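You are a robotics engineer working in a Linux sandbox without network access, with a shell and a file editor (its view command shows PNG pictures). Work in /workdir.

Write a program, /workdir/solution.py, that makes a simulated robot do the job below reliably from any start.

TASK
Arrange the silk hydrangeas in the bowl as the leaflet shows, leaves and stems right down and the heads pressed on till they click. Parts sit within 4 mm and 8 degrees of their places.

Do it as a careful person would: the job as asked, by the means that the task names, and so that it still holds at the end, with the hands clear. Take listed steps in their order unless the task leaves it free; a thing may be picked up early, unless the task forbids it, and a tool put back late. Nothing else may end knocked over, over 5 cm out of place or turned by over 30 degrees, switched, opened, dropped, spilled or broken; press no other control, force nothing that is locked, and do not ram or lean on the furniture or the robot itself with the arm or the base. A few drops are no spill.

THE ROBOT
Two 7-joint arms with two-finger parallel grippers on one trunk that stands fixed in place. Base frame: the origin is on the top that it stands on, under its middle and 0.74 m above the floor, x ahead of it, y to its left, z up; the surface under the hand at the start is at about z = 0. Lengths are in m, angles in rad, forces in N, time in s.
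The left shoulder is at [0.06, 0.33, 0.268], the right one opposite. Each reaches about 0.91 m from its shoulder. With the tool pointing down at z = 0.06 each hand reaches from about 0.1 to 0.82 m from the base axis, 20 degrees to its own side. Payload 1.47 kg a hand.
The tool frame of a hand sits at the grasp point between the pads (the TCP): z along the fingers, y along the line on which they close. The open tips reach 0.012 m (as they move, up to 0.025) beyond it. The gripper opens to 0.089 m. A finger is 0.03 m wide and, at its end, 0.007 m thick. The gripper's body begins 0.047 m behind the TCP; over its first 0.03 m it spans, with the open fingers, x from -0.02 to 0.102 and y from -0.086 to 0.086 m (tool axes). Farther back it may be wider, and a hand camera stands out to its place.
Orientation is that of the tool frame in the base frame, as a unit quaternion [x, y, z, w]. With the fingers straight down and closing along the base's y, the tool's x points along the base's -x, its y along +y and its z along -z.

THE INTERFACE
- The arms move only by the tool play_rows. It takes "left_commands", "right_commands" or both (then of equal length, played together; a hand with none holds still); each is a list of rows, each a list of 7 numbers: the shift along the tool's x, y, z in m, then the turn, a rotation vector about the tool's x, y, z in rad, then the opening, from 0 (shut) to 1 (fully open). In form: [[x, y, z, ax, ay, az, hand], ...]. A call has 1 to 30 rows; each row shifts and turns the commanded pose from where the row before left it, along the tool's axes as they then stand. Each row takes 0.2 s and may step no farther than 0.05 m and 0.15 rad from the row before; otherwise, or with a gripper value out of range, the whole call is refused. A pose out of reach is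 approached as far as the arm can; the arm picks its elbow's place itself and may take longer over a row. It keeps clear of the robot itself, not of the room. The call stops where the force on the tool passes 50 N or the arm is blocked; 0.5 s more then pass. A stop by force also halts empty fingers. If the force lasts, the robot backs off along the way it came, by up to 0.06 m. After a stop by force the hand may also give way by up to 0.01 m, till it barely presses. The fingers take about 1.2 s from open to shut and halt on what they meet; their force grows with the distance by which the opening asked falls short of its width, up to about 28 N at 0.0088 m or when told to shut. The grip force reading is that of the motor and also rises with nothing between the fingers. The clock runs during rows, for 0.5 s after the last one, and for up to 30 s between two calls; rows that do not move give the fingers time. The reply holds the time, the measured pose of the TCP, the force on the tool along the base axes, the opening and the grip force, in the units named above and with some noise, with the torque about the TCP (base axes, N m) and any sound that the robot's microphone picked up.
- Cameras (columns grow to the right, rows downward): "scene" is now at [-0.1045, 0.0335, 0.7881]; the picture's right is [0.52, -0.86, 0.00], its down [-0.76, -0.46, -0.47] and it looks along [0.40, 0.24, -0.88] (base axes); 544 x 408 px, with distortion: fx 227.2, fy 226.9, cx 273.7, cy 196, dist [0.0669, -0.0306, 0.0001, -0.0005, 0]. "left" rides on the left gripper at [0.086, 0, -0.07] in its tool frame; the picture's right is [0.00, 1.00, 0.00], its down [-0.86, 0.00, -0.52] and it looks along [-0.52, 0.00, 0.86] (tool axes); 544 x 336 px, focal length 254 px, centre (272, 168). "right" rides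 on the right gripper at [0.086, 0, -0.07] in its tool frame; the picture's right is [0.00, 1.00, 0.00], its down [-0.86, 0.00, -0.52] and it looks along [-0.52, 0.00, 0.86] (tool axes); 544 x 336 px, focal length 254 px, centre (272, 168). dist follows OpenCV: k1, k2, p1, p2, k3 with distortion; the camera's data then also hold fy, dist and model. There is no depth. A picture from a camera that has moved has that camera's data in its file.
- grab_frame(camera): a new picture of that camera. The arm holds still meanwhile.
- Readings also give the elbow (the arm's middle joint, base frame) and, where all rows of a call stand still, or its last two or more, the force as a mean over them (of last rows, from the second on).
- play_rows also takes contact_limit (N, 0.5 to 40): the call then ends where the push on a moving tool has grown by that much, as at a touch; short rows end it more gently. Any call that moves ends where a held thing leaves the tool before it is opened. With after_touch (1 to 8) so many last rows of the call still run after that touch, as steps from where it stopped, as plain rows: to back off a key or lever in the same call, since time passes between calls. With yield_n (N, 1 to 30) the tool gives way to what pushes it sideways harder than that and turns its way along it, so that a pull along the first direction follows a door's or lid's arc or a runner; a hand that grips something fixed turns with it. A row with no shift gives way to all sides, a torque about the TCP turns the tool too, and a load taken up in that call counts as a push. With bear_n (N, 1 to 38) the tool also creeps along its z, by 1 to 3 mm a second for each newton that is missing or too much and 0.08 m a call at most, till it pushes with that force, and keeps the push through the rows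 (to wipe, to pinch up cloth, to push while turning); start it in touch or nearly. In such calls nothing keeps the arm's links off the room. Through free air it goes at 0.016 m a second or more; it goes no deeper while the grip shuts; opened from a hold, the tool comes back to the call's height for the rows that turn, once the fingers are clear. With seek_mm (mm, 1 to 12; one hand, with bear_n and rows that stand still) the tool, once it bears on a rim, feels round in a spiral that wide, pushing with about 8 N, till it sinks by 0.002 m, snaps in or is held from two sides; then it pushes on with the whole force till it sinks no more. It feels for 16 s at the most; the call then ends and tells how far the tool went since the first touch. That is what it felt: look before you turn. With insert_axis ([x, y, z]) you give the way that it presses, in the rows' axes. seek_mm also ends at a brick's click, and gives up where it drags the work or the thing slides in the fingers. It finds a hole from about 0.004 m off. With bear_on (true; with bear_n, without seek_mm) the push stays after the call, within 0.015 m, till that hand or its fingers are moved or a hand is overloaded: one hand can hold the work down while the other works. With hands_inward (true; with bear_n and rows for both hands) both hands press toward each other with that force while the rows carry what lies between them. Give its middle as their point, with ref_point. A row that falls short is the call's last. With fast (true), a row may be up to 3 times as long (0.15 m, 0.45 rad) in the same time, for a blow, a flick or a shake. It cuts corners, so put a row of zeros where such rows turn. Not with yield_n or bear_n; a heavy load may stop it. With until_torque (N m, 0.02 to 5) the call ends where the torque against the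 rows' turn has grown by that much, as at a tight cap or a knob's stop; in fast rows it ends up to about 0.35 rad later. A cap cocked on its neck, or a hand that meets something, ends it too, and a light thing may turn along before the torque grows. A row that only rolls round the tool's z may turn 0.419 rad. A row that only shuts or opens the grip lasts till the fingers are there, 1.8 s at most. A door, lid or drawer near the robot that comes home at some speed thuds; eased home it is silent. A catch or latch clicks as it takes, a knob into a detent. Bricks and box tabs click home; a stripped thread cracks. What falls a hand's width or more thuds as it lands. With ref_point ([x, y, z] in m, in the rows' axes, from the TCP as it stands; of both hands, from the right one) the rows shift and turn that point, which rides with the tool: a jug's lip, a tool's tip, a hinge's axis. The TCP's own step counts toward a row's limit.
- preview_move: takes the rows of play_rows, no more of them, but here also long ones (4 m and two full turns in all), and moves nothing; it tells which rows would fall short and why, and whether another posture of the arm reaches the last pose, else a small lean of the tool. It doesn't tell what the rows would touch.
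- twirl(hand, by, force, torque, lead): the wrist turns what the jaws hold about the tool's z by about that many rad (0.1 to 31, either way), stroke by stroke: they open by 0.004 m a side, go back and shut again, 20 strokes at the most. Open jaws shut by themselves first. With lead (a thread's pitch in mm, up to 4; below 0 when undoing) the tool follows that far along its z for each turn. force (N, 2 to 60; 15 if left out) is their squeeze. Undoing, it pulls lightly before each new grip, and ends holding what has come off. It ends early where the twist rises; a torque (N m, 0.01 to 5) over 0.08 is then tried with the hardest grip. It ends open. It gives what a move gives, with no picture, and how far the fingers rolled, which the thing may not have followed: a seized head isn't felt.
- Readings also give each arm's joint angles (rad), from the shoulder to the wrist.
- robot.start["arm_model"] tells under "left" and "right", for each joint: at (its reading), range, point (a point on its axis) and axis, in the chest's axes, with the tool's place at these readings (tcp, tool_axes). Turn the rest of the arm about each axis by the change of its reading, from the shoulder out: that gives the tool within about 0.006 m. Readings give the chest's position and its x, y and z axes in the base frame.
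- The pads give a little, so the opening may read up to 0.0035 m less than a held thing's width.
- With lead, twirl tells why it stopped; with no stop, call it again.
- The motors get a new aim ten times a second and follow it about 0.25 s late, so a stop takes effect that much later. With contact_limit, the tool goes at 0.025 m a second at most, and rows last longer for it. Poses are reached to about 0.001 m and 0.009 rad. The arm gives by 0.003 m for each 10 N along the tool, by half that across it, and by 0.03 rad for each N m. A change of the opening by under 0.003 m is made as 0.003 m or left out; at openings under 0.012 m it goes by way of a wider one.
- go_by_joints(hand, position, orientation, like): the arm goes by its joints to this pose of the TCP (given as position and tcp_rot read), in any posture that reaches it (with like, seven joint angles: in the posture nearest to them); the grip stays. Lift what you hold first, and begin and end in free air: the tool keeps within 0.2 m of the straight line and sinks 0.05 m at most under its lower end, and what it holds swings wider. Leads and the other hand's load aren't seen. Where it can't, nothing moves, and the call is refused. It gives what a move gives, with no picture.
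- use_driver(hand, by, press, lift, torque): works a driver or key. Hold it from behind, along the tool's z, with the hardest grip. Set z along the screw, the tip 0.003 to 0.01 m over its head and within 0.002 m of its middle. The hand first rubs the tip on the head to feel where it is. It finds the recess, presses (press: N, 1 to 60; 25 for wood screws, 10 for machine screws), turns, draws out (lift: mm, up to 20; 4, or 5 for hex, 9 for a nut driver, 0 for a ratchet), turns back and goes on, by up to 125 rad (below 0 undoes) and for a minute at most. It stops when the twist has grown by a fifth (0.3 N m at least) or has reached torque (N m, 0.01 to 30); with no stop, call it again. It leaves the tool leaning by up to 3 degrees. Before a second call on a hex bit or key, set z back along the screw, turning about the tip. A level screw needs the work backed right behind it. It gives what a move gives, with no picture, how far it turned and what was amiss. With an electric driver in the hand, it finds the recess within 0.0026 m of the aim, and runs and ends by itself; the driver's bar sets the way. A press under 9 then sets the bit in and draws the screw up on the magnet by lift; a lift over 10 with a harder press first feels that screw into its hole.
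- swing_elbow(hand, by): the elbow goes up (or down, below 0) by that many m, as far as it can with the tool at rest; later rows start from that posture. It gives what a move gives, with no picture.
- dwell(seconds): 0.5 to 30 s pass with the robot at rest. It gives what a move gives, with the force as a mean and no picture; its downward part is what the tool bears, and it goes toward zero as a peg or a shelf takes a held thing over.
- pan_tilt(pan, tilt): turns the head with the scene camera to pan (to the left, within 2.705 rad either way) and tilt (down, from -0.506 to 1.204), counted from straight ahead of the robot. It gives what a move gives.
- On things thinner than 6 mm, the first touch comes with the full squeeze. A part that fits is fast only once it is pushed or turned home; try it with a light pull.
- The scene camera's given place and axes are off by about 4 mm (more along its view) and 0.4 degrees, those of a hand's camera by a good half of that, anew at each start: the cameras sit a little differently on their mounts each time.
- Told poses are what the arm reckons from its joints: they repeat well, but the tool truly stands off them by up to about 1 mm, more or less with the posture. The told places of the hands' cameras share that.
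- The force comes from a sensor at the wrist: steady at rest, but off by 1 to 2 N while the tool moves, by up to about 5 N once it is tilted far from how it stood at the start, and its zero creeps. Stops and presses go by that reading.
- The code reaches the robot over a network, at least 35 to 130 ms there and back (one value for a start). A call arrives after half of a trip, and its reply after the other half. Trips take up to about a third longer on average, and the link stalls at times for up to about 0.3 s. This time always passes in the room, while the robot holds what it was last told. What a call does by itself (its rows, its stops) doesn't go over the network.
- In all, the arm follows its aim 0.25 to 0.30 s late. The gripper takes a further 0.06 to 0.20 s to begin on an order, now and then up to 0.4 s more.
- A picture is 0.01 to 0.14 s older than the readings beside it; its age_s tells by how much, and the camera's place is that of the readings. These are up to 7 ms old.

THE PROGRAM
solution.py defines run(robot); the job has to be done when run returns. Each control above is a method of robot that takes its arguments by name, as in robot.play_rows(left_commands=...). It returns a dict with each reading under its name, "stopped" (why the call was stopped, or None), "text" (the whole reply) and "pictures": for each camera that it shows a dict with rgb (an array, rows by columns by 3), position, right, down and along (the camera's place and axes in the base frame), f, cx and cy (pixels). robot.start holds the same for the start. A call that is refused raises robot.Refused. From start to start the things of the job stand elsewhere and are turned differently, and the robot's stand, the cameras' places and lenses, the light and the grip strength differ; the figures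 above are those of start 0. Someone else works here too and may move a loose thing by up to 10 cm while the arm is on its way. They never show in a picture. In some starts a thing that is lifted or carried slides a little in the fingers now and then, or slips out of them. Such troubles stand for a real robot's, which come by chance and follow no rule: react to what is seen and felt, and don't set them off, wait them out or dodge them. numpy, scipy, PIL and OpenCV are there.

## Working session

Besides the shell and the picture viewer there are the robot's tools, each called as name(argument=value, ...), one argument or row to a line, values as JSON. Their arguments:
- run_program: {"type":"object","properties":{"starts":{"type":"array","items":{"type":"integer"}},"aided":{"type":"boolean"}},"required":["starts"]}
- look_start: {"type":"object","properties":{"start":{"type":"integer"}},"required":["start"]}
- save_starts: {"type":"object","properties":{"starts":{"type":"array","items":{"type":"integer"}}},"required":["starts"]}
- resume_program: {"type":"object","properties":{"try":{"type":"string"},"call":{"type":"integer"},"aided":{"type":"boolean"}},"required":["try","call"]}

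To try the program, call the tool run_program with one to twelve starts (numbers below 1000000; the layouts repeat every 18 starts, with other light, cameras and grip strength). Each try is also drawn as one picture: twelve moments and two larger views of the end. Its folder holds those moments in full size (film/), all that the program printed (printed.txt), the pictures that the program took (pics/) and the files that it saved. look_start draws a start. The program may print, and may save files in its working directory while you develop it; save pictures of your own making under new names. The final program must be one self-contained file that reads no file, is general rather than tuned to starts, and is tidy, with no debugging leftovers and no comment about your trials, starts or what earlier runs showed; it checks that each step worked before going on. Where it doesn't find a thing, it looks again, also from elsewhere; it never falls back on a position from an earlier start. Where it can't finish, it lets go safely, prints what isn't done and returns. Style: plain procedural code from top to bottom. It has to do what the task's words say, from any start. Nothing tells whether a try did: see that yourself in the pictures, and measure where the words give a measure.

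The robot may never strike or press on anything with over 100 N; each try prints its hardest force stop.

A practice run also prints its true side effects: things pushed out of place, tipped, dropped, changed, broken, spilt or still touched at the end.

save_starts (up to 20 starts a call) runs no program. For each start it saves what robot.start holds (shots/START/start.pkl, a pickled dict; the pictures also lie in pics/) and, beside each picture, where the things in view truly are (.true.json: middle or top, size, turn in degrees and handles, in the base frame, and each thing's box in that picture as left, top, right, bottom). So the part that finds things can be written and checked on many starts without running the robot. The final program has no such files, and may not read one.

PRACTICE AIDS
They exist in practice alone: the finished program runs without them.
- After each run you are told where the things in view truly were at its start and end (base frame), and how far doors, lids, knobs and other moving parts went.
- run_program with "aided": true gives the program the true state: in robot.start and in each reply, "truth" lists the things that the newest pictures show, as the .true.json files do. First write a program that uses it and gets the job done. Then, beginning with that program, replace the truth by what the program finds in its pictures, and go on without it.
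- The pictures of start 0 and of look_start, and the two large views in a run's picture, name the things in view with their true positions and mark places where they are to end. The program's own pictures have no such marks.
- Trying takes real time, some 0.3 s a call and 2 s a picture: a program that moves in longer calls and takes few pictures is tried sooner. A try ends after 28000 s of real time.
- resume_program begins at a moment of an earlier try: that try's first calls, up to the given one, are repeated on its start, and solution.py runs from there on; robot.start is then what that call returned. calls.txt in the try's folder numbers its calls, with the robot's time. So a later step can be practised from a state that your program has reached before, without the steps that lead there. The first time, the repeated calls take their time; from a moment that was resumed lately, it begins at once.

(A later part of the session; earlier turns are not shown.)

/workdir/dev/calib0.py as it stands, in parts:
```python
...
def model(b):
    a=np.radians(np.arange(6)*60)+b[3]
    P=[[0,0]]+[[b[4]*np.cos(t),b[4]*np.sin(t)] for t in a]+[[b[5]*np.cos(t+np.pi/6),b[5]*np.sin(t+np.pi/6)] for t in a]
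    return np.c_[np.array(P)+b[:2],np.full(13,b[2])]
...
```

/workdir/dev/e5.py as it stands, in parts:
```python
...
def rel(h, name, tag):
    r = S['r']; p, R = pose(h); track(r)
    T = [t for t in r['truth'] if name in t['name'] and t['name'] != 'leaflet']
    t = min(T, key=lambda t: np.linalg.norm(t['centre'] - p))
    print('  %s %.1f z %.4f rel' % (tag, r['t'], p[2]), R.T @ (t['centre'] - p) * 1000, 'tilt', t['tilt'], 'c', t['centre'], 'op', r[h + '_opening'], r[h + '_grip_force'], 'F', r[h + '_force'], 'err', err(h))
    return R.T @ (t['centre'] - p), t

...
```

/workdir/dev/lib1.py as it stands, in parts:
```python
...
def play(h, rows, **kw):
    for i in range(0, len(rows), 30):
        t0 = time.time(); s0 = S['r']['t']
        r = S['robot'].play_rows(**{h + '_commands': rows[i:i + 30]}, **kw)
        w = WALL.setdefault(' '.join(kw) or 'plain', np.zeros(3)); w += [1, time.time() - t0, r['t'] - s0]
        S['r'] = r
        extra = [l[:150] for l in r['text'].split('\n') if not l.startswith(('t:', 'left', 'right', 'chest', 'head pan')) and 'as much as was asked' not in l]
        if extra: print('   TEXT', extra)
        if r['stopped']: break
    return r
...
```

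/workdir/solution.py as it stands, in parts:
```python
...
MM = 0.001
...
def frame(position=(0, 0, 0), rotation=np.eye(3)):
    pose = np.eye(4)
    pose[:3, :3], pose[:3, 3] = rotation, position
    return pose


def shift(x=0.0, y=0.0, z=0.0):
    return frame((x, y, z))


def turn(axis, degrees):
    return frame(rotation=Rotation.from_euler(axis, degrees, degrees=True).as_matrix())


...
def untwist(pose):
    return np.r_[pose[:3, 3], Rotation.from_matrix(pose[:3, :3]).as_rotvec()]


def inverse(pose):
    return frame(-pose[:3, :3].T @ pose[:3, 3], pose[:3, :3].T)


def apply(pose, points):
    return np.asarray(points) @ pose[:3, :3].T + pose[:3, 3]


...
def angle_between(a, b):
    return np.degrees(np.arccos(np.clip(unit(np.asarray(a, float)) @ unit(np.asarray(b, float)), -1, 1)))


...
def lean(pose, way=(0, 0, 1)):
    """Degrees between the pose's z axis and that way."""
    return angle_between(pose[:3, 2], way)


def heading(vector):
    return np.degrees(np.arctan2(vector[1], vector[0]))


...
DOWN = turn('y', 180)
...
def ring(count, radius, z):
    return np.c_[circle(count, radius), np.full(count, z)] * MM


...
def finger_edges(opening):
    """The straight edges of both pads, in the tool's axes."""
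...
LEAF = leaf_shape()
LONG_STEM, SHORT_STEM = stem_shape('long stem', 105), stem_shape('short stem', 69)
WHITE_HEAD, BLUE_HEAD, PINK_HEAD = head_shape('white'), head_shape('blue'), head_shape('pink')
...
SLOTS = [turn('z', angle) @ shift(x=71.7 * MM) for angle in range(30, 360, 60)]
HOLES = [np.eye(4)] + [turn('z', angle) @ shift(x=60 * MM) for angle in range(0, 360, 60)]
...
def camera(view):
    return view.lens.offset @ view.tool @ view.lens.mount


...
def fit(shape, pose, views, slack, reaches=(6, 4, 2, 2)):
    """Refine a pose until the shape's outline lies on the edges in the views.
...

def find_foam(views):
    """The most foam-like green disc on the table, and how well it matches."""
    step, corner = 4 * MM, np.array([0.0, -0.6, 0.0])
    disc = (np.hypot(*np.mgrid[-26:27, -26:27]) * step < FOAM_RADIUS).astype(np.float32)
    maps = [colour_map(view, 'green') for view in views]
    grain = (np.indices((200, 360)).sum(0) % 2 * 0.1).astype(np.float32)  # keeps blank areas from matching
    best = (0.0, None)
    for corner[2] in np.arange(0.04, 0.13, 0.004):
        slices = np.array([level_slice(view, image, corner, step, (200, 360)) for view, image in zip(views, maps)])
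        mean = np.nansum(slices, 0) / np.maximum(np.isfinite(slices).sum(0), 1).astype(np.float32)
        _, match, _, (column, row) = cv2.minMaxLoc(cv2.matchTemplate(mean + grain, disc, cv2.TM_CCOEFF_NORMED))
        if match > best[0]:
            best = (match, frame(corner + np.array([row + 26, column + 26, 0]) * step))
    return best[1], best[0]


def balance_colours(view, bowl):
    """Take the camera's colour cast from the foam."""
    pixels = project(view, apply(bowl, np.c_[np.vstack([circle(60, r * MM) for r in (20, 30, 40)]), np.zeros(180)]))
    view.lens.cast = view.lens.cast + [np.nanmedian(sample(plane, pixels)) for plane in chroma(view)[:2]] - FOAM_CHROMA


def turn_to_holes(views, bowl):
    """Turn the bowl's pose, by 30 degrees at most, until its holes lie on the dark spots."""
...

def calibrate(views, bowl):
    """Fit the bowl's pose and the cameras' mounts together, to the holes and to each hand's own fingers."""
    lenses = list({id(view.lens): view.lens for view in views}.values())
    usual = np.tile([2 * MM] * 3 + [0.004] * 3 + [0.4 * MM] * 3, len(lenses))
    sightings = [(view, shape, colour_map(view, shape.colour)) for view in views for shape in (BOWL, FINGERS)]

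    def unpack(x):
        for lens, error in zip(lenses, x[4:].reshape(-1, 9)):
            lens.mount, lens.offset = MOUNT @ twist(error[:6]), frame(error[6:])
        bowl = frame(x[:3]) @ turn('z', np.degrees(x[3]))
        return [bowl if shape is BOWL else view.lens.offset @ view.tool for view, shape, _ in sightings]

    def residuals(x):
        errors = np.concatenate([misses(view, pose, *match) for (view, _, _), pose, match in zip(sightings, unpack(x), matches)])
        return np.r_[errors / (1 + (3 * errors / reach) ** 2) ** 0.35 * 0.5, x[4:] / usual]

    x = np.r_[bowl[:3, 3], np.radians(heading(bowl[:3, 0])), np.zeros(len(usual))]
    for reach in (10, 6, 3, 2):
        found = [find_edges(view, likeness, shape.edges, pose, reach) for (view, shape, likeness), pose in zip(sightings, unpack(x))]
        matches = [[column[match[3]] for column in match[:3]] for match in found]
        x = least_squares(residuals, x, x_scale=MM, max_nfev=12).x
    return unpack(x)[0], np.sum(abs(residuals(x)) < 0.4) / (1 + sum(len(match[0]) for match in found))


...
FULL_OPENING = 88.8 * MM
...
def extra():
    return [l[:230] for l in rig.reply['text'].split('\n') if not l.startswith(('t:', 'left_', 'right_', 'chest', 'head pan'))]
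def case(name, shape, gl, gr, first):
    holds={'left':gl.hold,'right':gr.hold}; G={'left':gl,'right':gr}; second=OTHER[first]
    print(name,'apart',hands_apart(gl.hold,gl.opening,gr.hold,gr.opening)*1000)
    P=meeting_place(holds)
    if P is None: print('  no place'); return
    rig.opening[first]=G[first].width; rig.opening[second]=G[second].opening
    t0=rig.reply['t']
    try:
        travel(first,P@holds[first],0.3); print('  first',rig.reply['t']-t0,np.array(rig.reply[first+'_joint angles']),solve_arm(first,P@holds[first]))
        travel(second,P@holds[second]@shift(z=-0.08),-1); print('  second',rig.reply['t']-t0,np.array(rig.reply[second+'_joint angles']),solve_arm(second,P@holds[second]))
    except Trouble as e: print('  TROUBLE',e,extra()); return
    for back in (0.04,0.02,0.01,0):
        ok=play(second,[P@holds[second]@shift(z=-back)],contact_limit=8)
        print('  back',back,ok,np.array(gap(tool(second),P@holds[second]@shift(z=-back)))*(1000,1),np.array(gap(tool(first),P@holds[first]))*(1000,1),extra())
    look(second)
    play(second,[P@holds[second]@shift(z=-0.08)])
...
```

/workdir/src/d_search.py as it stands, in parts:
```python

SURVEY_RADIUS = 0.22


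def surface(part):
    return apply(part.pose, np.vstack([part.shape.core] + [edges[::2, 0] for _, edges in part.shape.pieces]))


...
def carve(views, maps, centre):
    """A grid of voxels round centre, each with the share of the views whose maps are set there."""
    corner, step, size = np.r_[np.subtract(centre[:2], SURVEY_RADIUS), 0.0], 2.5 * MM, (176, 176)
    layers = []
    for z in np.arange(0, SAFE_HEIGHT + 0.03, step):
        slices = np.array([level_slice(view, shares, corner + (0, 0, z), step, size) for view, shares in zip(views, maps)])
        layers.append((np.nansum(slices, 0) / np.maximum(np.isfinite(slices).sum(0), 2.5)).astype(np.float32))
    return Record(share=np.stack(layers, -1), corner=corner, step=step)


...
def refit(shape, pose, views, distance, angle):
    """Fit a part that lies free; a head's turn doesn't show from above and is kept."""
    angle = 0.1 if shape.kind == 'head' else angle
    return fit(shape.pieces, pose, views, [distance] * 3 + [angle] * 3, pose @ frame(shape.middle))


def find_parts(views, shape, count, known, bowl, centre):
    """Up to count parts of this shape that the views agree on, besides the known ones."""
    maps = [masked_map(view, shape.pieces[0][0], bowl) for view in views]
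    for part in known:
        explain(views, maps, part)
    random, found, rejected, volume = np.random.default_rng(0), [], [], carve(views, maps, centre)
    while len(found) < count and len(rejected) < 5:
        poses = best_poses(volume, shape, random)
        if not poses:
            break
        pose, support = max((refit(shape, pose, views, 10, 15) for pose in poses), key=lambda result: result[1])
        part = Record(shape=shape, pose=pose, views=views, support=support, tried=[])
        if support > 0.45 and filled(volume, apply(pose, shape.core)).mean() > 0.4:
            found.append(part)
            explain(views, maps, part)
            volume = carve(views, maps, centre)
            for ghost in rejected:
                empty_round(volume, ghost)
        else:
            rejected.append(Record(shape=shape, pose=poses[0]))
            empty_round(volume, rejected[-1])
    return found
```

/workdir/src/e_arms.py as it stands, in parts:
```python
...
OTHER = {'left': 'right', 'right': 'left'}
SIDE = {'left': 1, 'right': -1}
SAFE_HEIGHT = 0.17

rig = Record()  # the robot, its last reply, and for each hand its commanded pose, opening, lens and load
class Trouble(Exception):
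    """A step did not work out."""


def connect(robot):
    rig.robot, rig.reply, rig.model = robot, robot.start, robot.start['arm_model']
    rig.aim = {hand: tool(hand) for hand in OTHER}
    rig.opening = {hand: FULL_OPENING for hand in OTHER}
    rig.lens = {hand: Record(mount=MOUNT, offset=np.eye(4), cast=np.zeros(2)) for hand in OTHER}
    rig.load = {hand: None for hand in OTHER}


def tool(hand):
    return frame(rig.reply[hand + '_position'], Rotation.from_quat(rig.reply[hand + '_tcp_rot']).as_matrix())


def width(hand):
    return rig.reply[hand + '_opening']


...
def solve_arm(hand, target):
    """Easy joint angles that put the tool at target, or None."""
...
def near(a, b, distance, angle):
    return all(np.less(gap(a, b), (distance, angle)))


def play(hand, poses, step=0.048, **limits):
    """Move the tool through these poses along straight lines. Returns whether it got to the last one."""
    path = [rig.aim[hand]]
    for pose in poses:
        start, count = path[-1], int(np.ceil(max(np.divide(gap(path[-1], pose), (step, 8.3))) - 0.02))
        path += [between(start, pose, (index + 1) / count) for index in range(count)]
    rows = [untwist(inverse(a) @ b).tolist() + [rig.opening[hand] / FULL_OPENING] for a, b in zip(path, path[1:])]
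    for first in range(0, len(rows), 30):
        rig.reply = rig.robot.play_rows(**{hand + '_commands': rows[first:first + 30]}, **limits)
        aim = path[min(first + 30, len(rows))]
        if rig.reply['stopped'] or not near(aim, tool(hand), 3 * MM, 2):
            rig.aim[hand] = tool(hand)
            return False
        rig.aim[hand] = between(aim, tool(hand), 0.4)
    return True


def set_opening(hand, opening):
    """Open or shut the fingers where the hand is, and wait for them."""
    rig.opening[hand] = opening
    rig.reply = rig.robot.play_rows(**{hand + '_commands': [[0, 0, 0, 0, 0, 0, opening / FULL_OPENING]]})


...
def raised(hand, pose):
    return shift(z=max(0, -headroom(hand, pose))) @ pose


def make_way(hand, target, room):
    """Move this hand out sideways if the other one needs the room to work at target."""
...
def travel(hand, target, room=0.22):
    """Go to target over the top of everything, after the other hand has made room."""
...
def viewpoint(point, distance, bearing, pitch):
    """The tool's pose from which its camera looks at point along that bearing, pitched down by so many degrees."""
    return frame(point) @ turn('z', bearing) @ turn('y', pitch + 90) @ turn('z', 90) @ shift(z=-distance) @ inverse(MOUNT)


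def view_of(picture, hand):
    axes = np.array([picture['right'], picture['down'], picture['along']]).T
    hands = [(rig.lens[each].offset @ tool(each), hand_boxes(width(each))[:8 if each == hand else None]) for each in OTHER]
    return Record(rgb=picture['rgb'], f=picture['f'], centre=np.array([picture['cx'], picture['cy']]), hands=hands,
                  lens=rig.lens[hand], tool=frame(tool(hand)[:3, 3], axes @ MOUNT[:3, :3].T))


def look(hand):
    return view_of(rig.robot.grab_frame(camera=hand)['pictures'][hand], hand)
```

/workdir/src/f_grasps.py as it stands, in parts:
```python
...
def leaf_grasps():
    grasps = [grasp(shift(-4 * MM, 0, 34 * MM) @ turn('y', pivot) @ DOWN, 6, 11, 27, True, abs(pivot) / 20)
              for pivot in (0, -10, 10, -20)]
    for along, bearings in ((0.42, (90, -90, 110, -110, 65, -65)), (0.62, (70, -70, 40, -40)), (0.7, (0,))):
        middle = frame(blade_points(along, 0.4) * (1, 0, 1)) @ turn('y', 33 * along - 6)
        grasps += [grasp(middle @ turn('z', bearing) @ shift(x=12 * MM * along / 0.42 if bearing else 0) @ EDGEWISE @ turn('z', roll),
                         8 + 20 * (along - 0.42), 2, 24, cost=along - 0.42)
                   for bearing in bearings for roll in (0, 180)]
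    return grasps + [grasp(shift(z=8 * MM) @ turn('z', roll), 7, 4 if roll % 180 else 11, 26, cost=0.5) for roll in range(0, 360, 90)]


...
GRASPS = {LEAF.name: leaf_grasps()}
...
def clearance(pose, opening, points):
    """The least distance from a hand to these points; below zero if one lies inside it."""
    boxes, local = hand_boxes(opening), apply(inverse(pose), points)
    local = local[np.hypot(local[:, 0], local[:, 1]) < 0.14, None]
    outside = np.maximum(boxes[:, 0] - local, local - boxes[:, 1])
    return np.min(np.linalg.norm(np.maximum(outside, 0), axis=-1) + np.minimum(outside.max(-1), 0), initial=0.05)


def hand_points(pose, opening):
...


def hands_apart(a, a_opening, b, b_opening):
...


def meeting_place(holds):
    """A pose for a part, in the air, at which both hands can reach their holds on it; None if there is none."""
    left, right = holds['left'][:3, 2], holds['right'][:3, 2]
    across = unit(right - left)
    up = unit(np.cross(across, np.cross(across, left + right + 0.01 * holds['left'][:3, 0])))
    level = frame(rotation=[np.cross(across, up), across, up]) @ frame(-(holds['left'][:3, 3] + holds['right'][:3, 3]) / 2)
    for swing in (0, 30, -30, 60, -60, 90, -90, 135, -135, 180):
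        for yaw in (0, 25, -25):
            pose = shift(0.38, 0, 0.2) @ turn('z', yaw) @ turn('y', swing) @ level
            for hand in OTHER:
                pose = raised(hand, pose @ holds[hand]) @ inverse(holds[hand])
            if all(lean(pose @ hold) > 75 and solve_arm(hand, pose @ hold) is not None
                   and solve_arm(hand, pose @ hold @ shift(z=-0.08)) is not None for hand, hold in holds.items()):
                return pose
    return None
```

```bash
cd /workdir; python3 - <<'EOF'
s=open('src/e_arms.py').read()
s=s.replace("SAFE_HEIGHT = 0.17\n","")
s=s.replace('''    for first in range(0, len(rows), 30):
        rig.reply = rig.robot.play_rows(**{hand + '_commands': rows[first:first + 30]}, **limits)
''','''    for first in range(0, len(rows), 30):
        rig.reply = rig.robot.play_rows(**{hand + '_commands': rows[first:first + 30]}, **limits)
''')
open('src/e_arms.py','w').write(s)
s=open('src/d_search.py').read()
s=s.replace("SURVEY_RADIUS = 0.22\n","SURVEY_RADIUS = 0.22\nSAFE_HEIGHT = 0.2  # nothing within reach of the work stands higher\n").replace("SAFE_HEIGHT + 0.03","SAFE_HEIGHT").replace(", tried=[]","")
open('src/d_search.py','w').write(s)
s=open('src/f_grasps.py').read()
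s=s.replace("(90, -90, 110, -110, 65, -65)","(90, -90, 65, -65)")
s=s.replace('''def meeting_place''','''def leaves_room(shape, grasp):
    """Whether the other hand can take a final grasp beside this one."""
    return any(hands_apart(grasp.hold, grasp.opening, other.hold, other.opening) > 8 * MM
               for other in GRASPS[shape.name] if other.final)


def meeting_place''')
open('src/f_grasps.py','w').write(s)
EOF
cat > src/g_table.py <<'EOF'


# ---------------------------------------------------------------- what is where

table = Record()  # the bowl's pose, its seats, the loose parts known, and where picks failed or parts were lost


def leaflet_stages():
    """The seats in the leaflet's order: what goes there, its pose in the bowl, and how deep it goes in."""
    def seats(shape, places, height, depth):
        return [Record(shape=shape, place=place @ shift(z=height * MM), depth=depth * MM, part=None) for place in places]

    far, far_left, near_left, nearest, near_right, far_right = HOLES[1:]
    return [seats(LEAF, [SLOTS[index] for index in (2, 3, 1, 4, 0, 5)], -20, 20),
            seats(LONG_STEM, HOLES[:1], -27.5, 27.5),
            seats(SHORT_STEM, HOLES[1:], -27.5, 27.5),
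            seats(WHITE_HEAD, [nearest, far_left, far_right], 29.5, 12),
            seats(BLUE_HEAD, [far, near_left, near_right], 29.5, 12),
            seats(PINK_HEAD, HOLES[:1], 65.5, 12)]


def seated_parts():
    return [seat.part for seat in table.seats if seat.part]


def obstacles(but=None):
    """Points on the bowl and on all parts that stand somewhere."""
    bowl = [ring(60, radius, 0) for radius in (20, 40, 55, 70)] + [ring(90, 86, z) for z in (3, -10, -25)] + [ring(60, 70, -45)]
    return np.vstack([apply(table.bowl, np.vstack(bowl))] + [surface(part) for part in table.loose + seated_parts() if part is not but])


def look_round(hand, centre, distance, bearings):
    """Pictures of centre from several sides; the bearings count from the way that the arm points."""
    if width(hand) < FULL_OPENING - 3 * MM:
        set_opening(hand, FULL_OPENING)
    azimuth = heading(centre - np.array(rig.model[hand]['point'][0]))
    poses = [raised(hand, viewpoint(centre, distance, azimuth + bearing, 58)) for bearing in bearings]
    stops = [(solve_arm(hand, pose), pose) for pose in poses]
    stops = sorted(((angles[6], pose) for angles, pose in stops if angles is not None), key=lambda stop: stop[0],
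                   reverse=rig.reply[hand + '_joint angles'][6] > 0)
    views = []
    for _, pose in stops:
        travel(hand, pose, room=0.26)
        views.append(look(hand))
    return views


def find_bowl():
    """Find the empty bowl and use it to learn how the hands' cameras sit."""
    for y in (0.2, 0.45, -0.2):
        hand = 'left' if y > 0.3 else 'right'
        bowl, match = find_foam(look_round(hand, np.array([0.35, y, 0.05]), 0.4, [290]))
        if match < 0.5:
            continue
        right = look_round('right', bowl[:3, 3], 0.23, (270, 180, 90))
        left = look_round('left', bowl[:3, 3], 0.23, (300, 200, 100))
        bowl, match = find_foam(right + left)
        if match < 0.6 or len(right) < 2 or len(left) < 2:
            continue
        balance_colours(right[0], bowl)
        balance_colours(left[0], bowl)
        table.bowl, support = calibrate(right + left, turn_to_holes(right + left, bowl))
        if support > 0.6:
            return
    raise Trouble('the bowl was not found')


def survey(centre):
    """Look at a stretch of the table from all sides and list anew the loose parts that lie there."""
    hand = 'right' if centre[1] < 0.15 else 'left'
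    views = look_round(hand, np.r_[centre[:2], 0.04], 0.31, (45, 135, 225, 315))
    if len(views) < 2:
        return
    table.loose = [part for part in table.loose
                   if abs(apply(part.pose, part.shape.middle) - centre)[:2].max() > SURVEY_RADIUS - 0.04]
    for shape in (LEAF, LONG_STEM, SHORT_STEM, PINK_HEAD, BLUE_HEAD, WHITE_HEAD):
        missing = sum(seat.shape is shape and not seat.part for seat in table.seats) - len(loose(shape))
        if missing > 0:
            table.loose += find_parts(views, shape, missing, table.loose + seated_parts(), table.bowl, centre)


def loose(shape):
    return [part for part in table.loose if part.shape is shape]


def search(shape):
    """Survey the table, the likeliest stretches first, until a loose part of this shape is known."""
    offsets = [(0.06, -0.32), (0.04, 0.3), (0.03, 0), (0.15, -0.4), (-0.08, -0.3), (0.15, 0.1), (-0.08, 0.4), (0.15, 0.45), (0.05, -0.6)]
    if shape.kind == 'head':
        offsets[:2] = offsets[1::-1]
    places = table.lost_at[::-1] + [table.bowl[:3, 3] + (x, y, 0) for x, y in offsets]
    table.lost_at = []
    for centre in places:
        survey(centre)
        if loose(shape):
            return
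    raise GiveUp(f'no loose {shape.name} was found')
EOF
cat > src/h_handling.py <<'EOF'


# ---------------------------------------------------------------- handling one part

def holder():
    return next((hand for hand in OTHER if rig.load[hand]), None)


def square_up(part):
    """Spin a round part's frame about its axis until x points ahead or, where it lies, up."""
    if part.shape.kind != 'leaf':
        way = (0, 0, 1) if 45 < lean(part.pose) < 135 else (1, 0, 0)
        part.pose = part.pose @ turn('z', heading(part.pose[:3, :3].T @ way))


def pick_pose(part, grasp, skew):
    """The tool's pose for a grasp; with a skew, the closing fingers turn the part into line."""
    return part.pose @ grasp.hold @ grasp.pinch @ turn('x', skew) @ inverse(grasp.pinch)


def choose_pick(shape):
    """The easiest way to pick up one of the loose parts of this shape, or None."""
    options = []
    for part in loose(shape):
        square_up(part)
        for grasp, skew in product(GRASPS[shape.name], (0, -10, 10, -20, 20) if shape is LEAF else (0,)):
            pose = pick_pose(part, grasp, skew)
            tilt = lean(pose, (0, 0, -1))
            if tilt < 50:
                cost = grasp.cost + tilt / 20 + abs(skew) / 15 + angle_between(pose[:3, 0], (1, 0, 0)) / 180 - pose[1, 3] / 4
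                cost += 2 * sum(near(pose, failed, 15 * MM, 15) for failed in table.failed_picks)
                routes = [('left', 0)] if grasp.final else [('right', 2.5), ('left', 6)]
                options += [(cost + detour, Record(hand=hand, part=part, grasp=grasp, skew=skew)) for hand, detour in routes]
    best, least = None, np.inf
    for cost, option in sorted(options, key=lambda pair: pair[0]):
        if cost >= least:
            break
        hand, part, grasp = option.hand, option.part, option.grasp
        pose, points = pick_pose(part, grasp, option.skew), obstacles(but=part)
        room = min(clearance(pose @ shift(z=-back), grasp.opening, points) for back in (0, 0.03, 0.06, 0.1))
        height = hand_points(pose, grasp.opening)[:, 2].min() - max(0, surface(part)[:, 2].min())
        cost += max(0, 6 - room / MM) / 3 + max(0, 25 - height / MM) / 15
        if cost < least and room > -2 * MM and height > -2 * MM and (hand == 'left' or leaves_room(shape, grasp)):
            if all(solve_arm(hand, way) is not None for way in (pose, raised(hand, pose @ shift(z=-0.15)))):
                best, least = option, cost
    return best


def forget(part, place):
    table.loose = [other for other in table.loose if other is not part]
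    table.lost_at.append(place)


def close_on(hand, grasp):
    """Shut the fingers. Returns whether they hold something of the grasp's width."""
    set_opening(hand, 0)
    return -4 * MM < width(hand) - grasp.width < 3.5 * MM


def pick_up(shape):
    if not loose(shape):
        search(shape)
    option = choose_pick(shape)
    if option is None:
        forget(loose(shape)[0], apply(loose(shape)[0].pose, shape.middle))
        raise Trouble(f'there is no way to take the {shape.name}')
    hand, part, grasp = option.hand, option.part, option.grasp
    place = apply(part.pose, shape.middle)
    rig.opening[hand] = grasp.opening
    travel(hand, pick_pose(part, grasp, option.skew) @ shift(z=-0.15))
    view = look(hand)
    seen, support = refit(shape, part.pose, [view], 3, 3)
    if support < 0.35 or np.linalg.norm(apply(seen, shape.middle) - place) > 4 * MM:
        forget(part, place)
        raise Trouble(f'the {shape.name} is no longer where it was')
    part.pose = refit(shape, part.pose, part.views + [view], 3, 3)[0]
    square_up(part)
    target = pick_pose(part, grasp, option.skew)
    if play(hand, [target @ shift(z=-0.035)]) and not play(hand, [target], contact_limit=5):
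        play(hand, [tool(hand) @ shift(z=-1 * MM)])
    if not (near(tool(hand), target, 5 * MM, 3) and close_on(hand, grasp)):
        table.failed_picks.append(target)
        forget(part, place)
        release(hand, grasp.opening)
        raise Trouble(f'the {shape.name} was not gripped')
    table.loose = [other for other in table.loose if other is not part]
    rig.load[hand], part.grasp, part.hold = part, grasp, grasp.hold
    draw_back(hand, (8, 18, 32))


def draw_back(hand, steps):
    """Back away along the fingers, by these distances in mm, and rise."""
    path = [rig.aim[hand] @ shift(z=-back * MM) for back in steps]
    play(hand, path + [raised(hand, path[-1])])


def release(hand, opening):
    rig.load[hand] = None
    set_opening(hand, opening)
    draw_back(hand, (15, 50))


def check_load(hand):
    """Notice if the part has slipped out of the fingers."""
    part = rig.load[hand]
    if part and width(hand) < part.grasp.width - 5 * MM:
        drop(hand)


def drop(hand):
    part, rig.load[hand] = rig.load[hand], None
    table.lost_at.append(tool(hand)[:3, 3])
    raise Trouble(f'the {part.shape.name} slipped out of the {hand} hand')


def tie_to_finger(view, hand):
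    """Correct a view of the other hand by where it shows that hand's nearer finger."""
    pose, edges = rig.lens[hand].offset @ tool(hand), finger_edges(width(hand))
    nearer = edges[edges[:, 0, 1] * apply(inverse(pose), camera(view)[:3, 3])[1] > 0]
    seen, support = fit([('dark', nearer)], pose, [view], (1.5, 0.1, 1.5, 0.1, 0.3, 0.1), reaches=(4, 2, 2))
    if support > 0.3:
        view.tool = pose @ inverse(seen) @ view.tool


def fit_hold(hand, views, pivots=(0,)):
    """The tool's pose in the frame of the part that it holds, which may have slid or pivoted; and the support."""
    part, pose = rig.load[hand], rig.lens[hand].offset @ tool(hand)
    pinch, results = pose @ part.grasp.pinch, []
    for pivot in pivots:
        guess = pinch @ turn('y', pivot) @ inverse(pinch) @ pose @ inverse(part.hold)
        seen, support = fit(part.shape.pieces, guess, views, (3, 0.4, 3, 1.5, 5, 1.5), pinch, (10, 6, 3, 2, 2))
        results.append((support - abs(pivot) / 600, inverse(seen) @ pose))
    support, hold = max(results, key=lambda result: result[0])
    return hold, support


def inspect(hand):
    """Show the held part to the other hand's camera and measure how it sits between the fingers."""
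    part, other = rig.load[hand], OTHER[hand]
    station = np.array([table.bowl[0, 3] + 0.05, min(np.floor(tool(hand)[1, 3] / 0.05) * 0.05, 0.2), 0.3])
    for bearing in (0, 35, -35):
        travel(hand, frame(station + (0, 0, 0.04)) @ turn('z', 180 + bearing) @ DOWN)
        check_load(hand)
        if width(other) < 0.06:
            set_opening(other, FULL_OPENING)
        travel(other, viewpoint(station, 0.2, 90 * SIDE[hand], 8), room=-1)
        side, part.own_view = look(other), look(hand)
        tie_to_finger(side, hand)
        hold, support = fit_hold(hand, [side, part.own_view], range(-70, 71, 10))
        if support > 0.4:
            part.hold = hold
            part.own_hold, part.own_support = fit_hold(hand, [part.own_view])
            return
    if width(hand) > 3 * MM:
        set_down(hand)
        raise Trouble(f'the {part.shape.name} in the {hand} hand could not be made out')
    drop(hand)


def set_down(hand):
    """Lay what the hand holds on a free spot beside the bowl."""
    spots = [table.bowl[:3, 3] + (x, y, 0) for x in (0.14, -0.03) for y in (-0.2, -0.3, 0.2 * SIDE[hand] ** 2)]
    spot = max(spots, key=lambda spot: np.linalg.norm(obstacles()[:, :2] - spot[:2], axis=1).min())
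    travel(hand, frame((*spot[:2], 0.16)) @ turn('z', 180) @ DOWN)
    play(hand, [shift(z=-0.13) @ rig.aim[hand]], contact_limit=4)
    release(hand, FULL_OPENING)
    table.lost_at.append(spot)


def hand_over(giver):
    """Pass the part to the other hand: to the left one in a final grasp, to the right one so as to allow that."""
    part, taker = rig.load[giver], OTHER[giver]
    options = [(hands_apart(part.hold, part.grasp.opening, grasp.hold, grasp.opening), grasp)
               for grasp in GRASPS[part.shape.name] if grasp.final == (taker == 'left')]
    for room, grasp in sorted(options, key=lambda option: option[1].cost - min(option[0] / MM, 15) / 4):
        place = None
        if room > 4 * MM and (grasp.final or leaves_room(part.shape, grasp)):
            place = meeting_place({giver: part.hold, taker: grasp.hold})
        if place is not None:
            break
    else:
        set_down(giver)
        raise Trouble(f'the {part.shape.name} cannot be passed on as it is held')
    rig.opening[taker] = grasp.opening
    travel(taker, shift(y=0.12 * SIDE[taker]) @ place @ grasp.hold, room=0.3)
    travel(giver, place @ part.hold, room=-1)
    check_load(giver)
    play(taker, [place @ grasp.hold @ shift(z=-0.08)])
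    planned = part.hold
    part.hold, support = fit_hold(giver, [look(taker), look(giver)], range(-60, 61, 10))
    target = tool(giver) @ inverse(part.hold) @ grasp.hold
    if support < 0.35 or not near(planned, part.hold, 12 * MM, 12):
        raise Trouble(f'the {part.shape.name} shifted in the {giver} hand')
    if not (play(taker, [target @ shift(z=-0.035)]) and play(taker, [target], contact_limit=5) and close_on(taker, grasp)):
        release(taker, grasp.opening)
        raise Trouble(f'the {taker} hand missed the {part.shape.name}')
    release(giver, part.grasp.opening + 4 * MM)
    rig.load[taker], part.grasp, part.hold = part, grasp, grasp.hold


def choose_goal(seat):
    """The pose in which the part can best be seated as the left hand holds it now, or None."""
    part, points, options = rig.load['left'], obstacles(), []
    for spin in (0,) if seat.shape is LEAF else range(0, 360, 15):
        goal = table.bowl @ seat.place @ turn('z', spin)
        pose = goal @ part.hold
        room = clearance(pose, part.grasp.opening, points)
        if room > 1 * MM and lean(pose, (0, 0, -1)) < 26:
            options.append((max(0, 8 - room / MM) / 4 + angle_between(pose[:3, 0], tool('left')[:3, 0]) / 180, goal))
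    for _, goal in sorted(options, key=lambda option: option[0]):
        if solve_arm('left', goal @ part.hold) is not None:
            return goal
    return None


def sink(target, force):
    """Lower the left hand until it meets that force. Returns how far above target it stands and whether it clicked."""
    play('left', [shift(z=-(2 + 0.3 * force) * MM) @ target], step=4 * MM, contact_limit=force)
    return tool('left')[2, 3] - target[2, 3], 'heard: snap' in rig.reply['text']


def put_in(seat, goal):
    part = rig.load['left']
    target = goal @ part.hold
    hover = shift(z=seat.depth + 7 * MM) @ target
    travel('left', shift(z=15 * MM) @ hover)
    check_load('left')
    view = look('left')
    hold, support = fit_hold('left', [view])
    if support < 0.6 * part.own_support or not near(inverse(hold), inverse(part.own_hold), 1.5 * MM, 3):
        raise Trouble(f'the {part.shape.name} shifted in the fingers')
    for _ in range(3):
        play('left', [hover])
        if np.linalg.norm((tool('left') - hover)[:2, 3]) < 0.7 * MM:
            break
        rig.aim['left'] = tool('left')
    high, clicked = sink(target, 7)
    if seat.shape.kind == 'head':
        for force in (20, 32):
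            if high < 7 * MM and not clicked:
                high, clicked = sink(target, force)
    check_load('left')
    if not clicked and abs(high) > 2.2 * MM:
        play('left', [shift(z=rise * MM) @ rig.aim['left'] for rise in (8, 18, 35)])
        raise Trouble(f'the {part.shape.name} stopped {high / MM:.0f} mm above its seat')
    release('left', part.grasp.opening)
    seat.part, part.pose = part, goal
    refit(part.shape, goal, [look('left')], 1.5, 3)
EOF
cat > src/i_job.py <<'EOF'


# ---------------------------------------------------------------- the job

def fill(seat):
    """Get a part into this seat, going on from wherever the last attempt ended."""
    for _ in range(12):
        try:
            if not holder():
                pick_up(seat.shape)
            inspect(holder())
            goal = choose_goal(seat) if holder() == 'left' else None
            if goal is None:
                hand_over(holder())
            else:
                put_in(seat, goal)
                return
        except Trouble as trouble:
            print(f'Trying again: {trouble}.')
    raise GiveUp(f'a {seat.shape.name} could not be seated')


def withdraw():
    """Put down what is still held and take both hands well clear."""
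    if holder():
        set_down(holder())
    for hand in OTHER:
        play(hand, [raised(hand, rig.aim[hand])])
        make_way(hand, table.bowl, 0.3)


def run(robot):
    connect(robot)
    stages = leaflet_stages()
    table.seats = sum(stages, [])
    table.bowl, table.loose, table.lost_at, table.failed_picks = shift(0.3), [], [], []
    try:
        find_bowl()
        for stage in stages:
            for seat in stage:
                fill(seat)
            look_round('left', table.bowl[:3, 3], 0.27, (120, 240)) if stage[0].shape in (LEAF, SHORT_STEM, PINK_HEAD) else 0
    except (Trouble, GiveUp) as reason:
        print(f'Giving up: {reason}.')
    try:
        withdraw()
    except Trouble as trouble:
        print(f'Could not withdraw: {trouble}.')
    undone = [seat.shape.name for seat in table.seats if not seat.part]
    print('Not in place: ' + ', '.join(undone) + '.' if undone else 'The arrangement is complete.')
EOF
python3 - <<'EOF'
s=open('/workdir/src/e_arms.py').read()
s=s.replace('''    """A step did not work out."""
''','''    """A step did not work out, and may be tried again."""


class GiveUp(Exception):
    """The job cannot be finished."""
''')
open('/workdir/src/e_arms.py','w').write(s)
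s=open('/workdir/src/i_job.py').read()
s=s.replace("stage[0].shape in (LEAF, SHORT_STEM, PINK_HEAD)","stage[0].shape.name in ('leaf','short stem','pink head')")
open('/workdir/src/i_job.py','w').write(s)
EOF
cat > dev/trace.py <<'EOF'


# ======== debug tracer (not part of the final program)
import sys as _sys, time as _time, pickle as _pickle, traceback as _tb, builtins as _bi, copy as _copy, os as _os
np.set_printoptions(precision=1, suppress=True, linewidth=220)
_LOG = open('out.txt', 'w', buffering=1); _V = []; _S = Record(truth=[], n=0)
def _log(*a): _LOG.write('%6.1f ' % rig.reply['t'] + ' '.join(str(x) for x in a) + '\n')
def print(*a):
    _log('PRINT', *a); _bi.print(*a)
def _who(d=2): 
    f = _sys._getframe(d)
    while f.f_code.co_name in ('w', '<genexpr>', '<lambda>', '<listcomp>', 'refit'): f = f.f_back
    return f.f_code.co_name
def _d(a, b):
    s = untwist(inverse(a) @ b); return np.r_[s[:3] * 1000, np.degrees(s[3:])]
_CEN = {'leaf': (0.0447, 0, 0.0219), 'long stem': (0, 0, 0.0525), 'short stem': (0, 0, 0.0345)}
def _tr(shape, pose):
    c = apply(pose, _CEN.get(shape.name, (0, 0, 0.025)))
    T = [t for t in _S.truth if 'centre' in t and t['name'] != 'leaflet' and all(w in t['name'] for w in shape.name.split())]
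    if not T: return ''
    t = min(T, key=lambda t: np.linalg.norm(t['centre'] - c))
    return 'ERR %s tilt %.1f/%s' % ((c - t['centre']) * 1000, lean(pose), t.get('tilt')) if np.linalg.norm(t['centre'] - c) < 0.03 else 'no truth'
def _wrap(name, after=None, before=None):
    f = globals()[name]
    def w(*a, **k):
        if before: before(*a, **k)
        r = f(*a, **k)
        if after: after(r, *a, **k)
        return r
    globals()[name] = w
def look(hand):
    r = rig.robot.grab_frame(camera=hand); v = view_of(r['pictures'][hand], hand); _S.truth = r.get('truth') or []
    v.n = _S.n; _S.n += 1
    p = rig.load[holder()] if holder() else None
    _V.append(dict(view=Record(**{k: x for k, x in vars(v).items() if k != 'rgb'}), hand=hand, who=_who(), truth=_S.truth, t=rig.reply['t'],
                   reply={k: x for k, x in rig.reply.items() if k not in ('pictures', 'truth', 'arm_model')}, bowl=table.bowl,
                   load=p and (holder(), p.shape.name, p.hold, p.grasp), loose=[(q.shape.name, q.pose) for q in table.loose],
                   seated=[(s.shape.name, s.place, s.part.pose) for s in table.seats if s.part]))
    _pickle.dump(_V, open('views.pkl', 'wb'))
    return v
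def _extra():
    return [l[:140] for l in rig.reply['text'].split('\n') if not l.startswith(('t:', 'left_', 'right_', 'chest', 'head pan')) and 'joints allow' not in l and 'as much as was asked' not in l]
def _play(r, hand, poses, **k):
    if not r and 'contact_limit' not in k or _extra() or (k.get('contact_limit') and not r and _who(3) != 'sink'):
        _log('  play', _who(3), hand, r, k, _d(poses[-1], tool(hand)), np.array(rig.reply[hand + '_force']), _extra())
_wrap('play', _play)
_wrap('swing', lambda r, hand, t, g: (not r or _extra()) and _log('  swing', hand, r, _d(t, tool(hand)), _extra()))
_wrap('calibrate', lambda r, *a: _log('calibrate', r[0][:3, 3] * 1000, '%.2f' % heading(r[0][:3, 0]), '%.2f' % r[1], rig.lens['right'].offset[:3, 3] * 1000, rig.lens['left'].cast * 100, rig.lens['right'].cast * 100))
_wrap('find_foam', lambda r, v: _log('foam', r[1], r[0] is not None and r[0][:3, 3] * 1000))
_wrap('survey', before=lambda c: _log('survey', c * 1000, 'view', _S.n, 'cpu %.0f' % _time.process_time()))
_wrap('find_parts', lambda r, v, shape, count, *a: r and [_log('   found', shape.name, '%.2f' % p.support, apply(p.pose, shape.middle) * 1000, '%.0f' % lean(p.pose), _tr(shape, p.pose)) for p in r])
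_wrap('choose_pick', lambda r, shape: _log('PICK', shape.name, r and (r.hand, [g is r.grasp for g in GRASPS[shape.name]].index(True), r.skew, (apply(r.part.pose, shape.middle) * 1000).round().tolist(), 'tilt %.0f' % lean(pick_pose(r.part, r.grasp, r.skew), (0, 0, -1)))))
_wrap('refit', lambda r, shape, pose, views, *a: _who(3) != 'find_parts' and _log('   refit', _who(3), 'v%d' % views[-1].n, len(views), '%.2f' % r[1], _d(pose @ frame(shape.middle), r[0] @ frame(shape.middle)), _tr(shape, r[0])))
_wrap('close_on', lambda r, hand, g: _log('   close', hand, r, '%.1f' % (width(hand) * 1000), rig.reply[hand + '_grip_force'], np.array(rig.reply[hand + '_force'])))
def _hold(r, hand, views, *a):
    p = rig.load[hand]
    _log('   hold', _who(3), 'v%d' % views[-1].n, len(views), '%.2f' % r[1], _d(inverse(p.hold), inverse(r[0])), _tr(p.shape, rig.lens[hand].offset @ tool(hand) @ inverse(r[0])))
_wrap('fit_hold', _hold)
def _tie0(view, hand): _S.tool = view.tool
_wrap('tie_to_finger', lambda r, view, hand: _log('   tie', (apply(view.tool @ inverse(_S.tool), tool(hand)[:3, 3]) - tool(hand)[:3, 3]) * 1000), _tie0)
_wrap('sink', lambda r, t, f: _log('   sink', f, 'high %.1f' % (r[0] * 1000), r[1], (tool('left') - t)[:2, 3] * 1000, np.array(rig.reply['left_force']), bool(rig.reply['stopped'])))
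_wrap('hand_over', lambda r, g: _log('  handed over'), lambda g: _log('HANDOVER', g))
_wrap('put_in', before=lambda seat, goal: _log('  put_in', (seat.place[:3, 3] * 1000).round().tolist(), 'yaw %.0f' % heading(-(goal @ rig.load['left'].hold)[:3, 0])))
_wrap('set_down', before=lambda h: _log('SET_DOWN', h))
_run = run
def run(robot):
    try: _run(robot)
    except Exception: print(_tb.format_exc())
    _log('END cpu %.0f' % _time.process_time())
EOF
cat > dev/build.sh <<'EOF'
#!/bin/bash
cd /workdir; cat src/[a-z]_*.py > solution.py; for f in "$@"; do cat dev/$f.py >> solution.py; done; python3 -m py_compile solution.py && python3 -m pyflakes solution.py 2>/dev/null; wc -l solution.py
EOF
chmod +x dev/build.sh; dev/build.sh trace; df -h /workdir | tail -1; python3 -c "
import json;d=json.load(open('shots/0/pics/000_scene.true.json')); print(type(d)); print(json.dumps(d)[:900])"
```

```text
1225 solution.py
/dev/vda        252G  2.3G   79G   3% /
<class 'dict'>
{"time_s": 0.0, "things": [{"name": "hydrangea leaf", "centre": [0.407, 0.05, 0.027], "size": [0.094, 0.054, 0.045], "yaw": -1.0, "tilt": 12, "foot_top_z": [-0.005, 0.059], "box": [331, 178, 347, 198]}, {"name": "hydrangea leaf", "centre": [0.373, -0.032, 0.038], "size": [0.094, 0.054, 0.045], "yaw": 180.0, "tilt": 4, "foot_top_z": [0.012, 0.063], "box": [349, 189, 366, 211]}, {"name": "hydrangea leaf", "centre": [0.373, -0.096, 0.038], "size": [0.094, 0.054, 0.045], "yaw": 180.0, "tilt": 4, "foot_top_z": [0.012, 0.063], "box": [366, 197, 383, 220]}, {"name": "hydrangea leaf", "centre": [0.261, 0.032, 0.038], "size": [0.094, 0.054, 0.045], "yaw": 180.0, "tilt": 4, "foot_top_z": [0.012, 0.063], "box": [319, 205, 336, 228]}, {"name": "hydrangea leaf", "centre": [0.261, -0.032, 0.038], "size": [0.094, 0.054, 0.045],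 "yaw": 180.0, "tilt": 4, "foot_top_z": [0.012, 0.063], "box": [336, 213, 35
```

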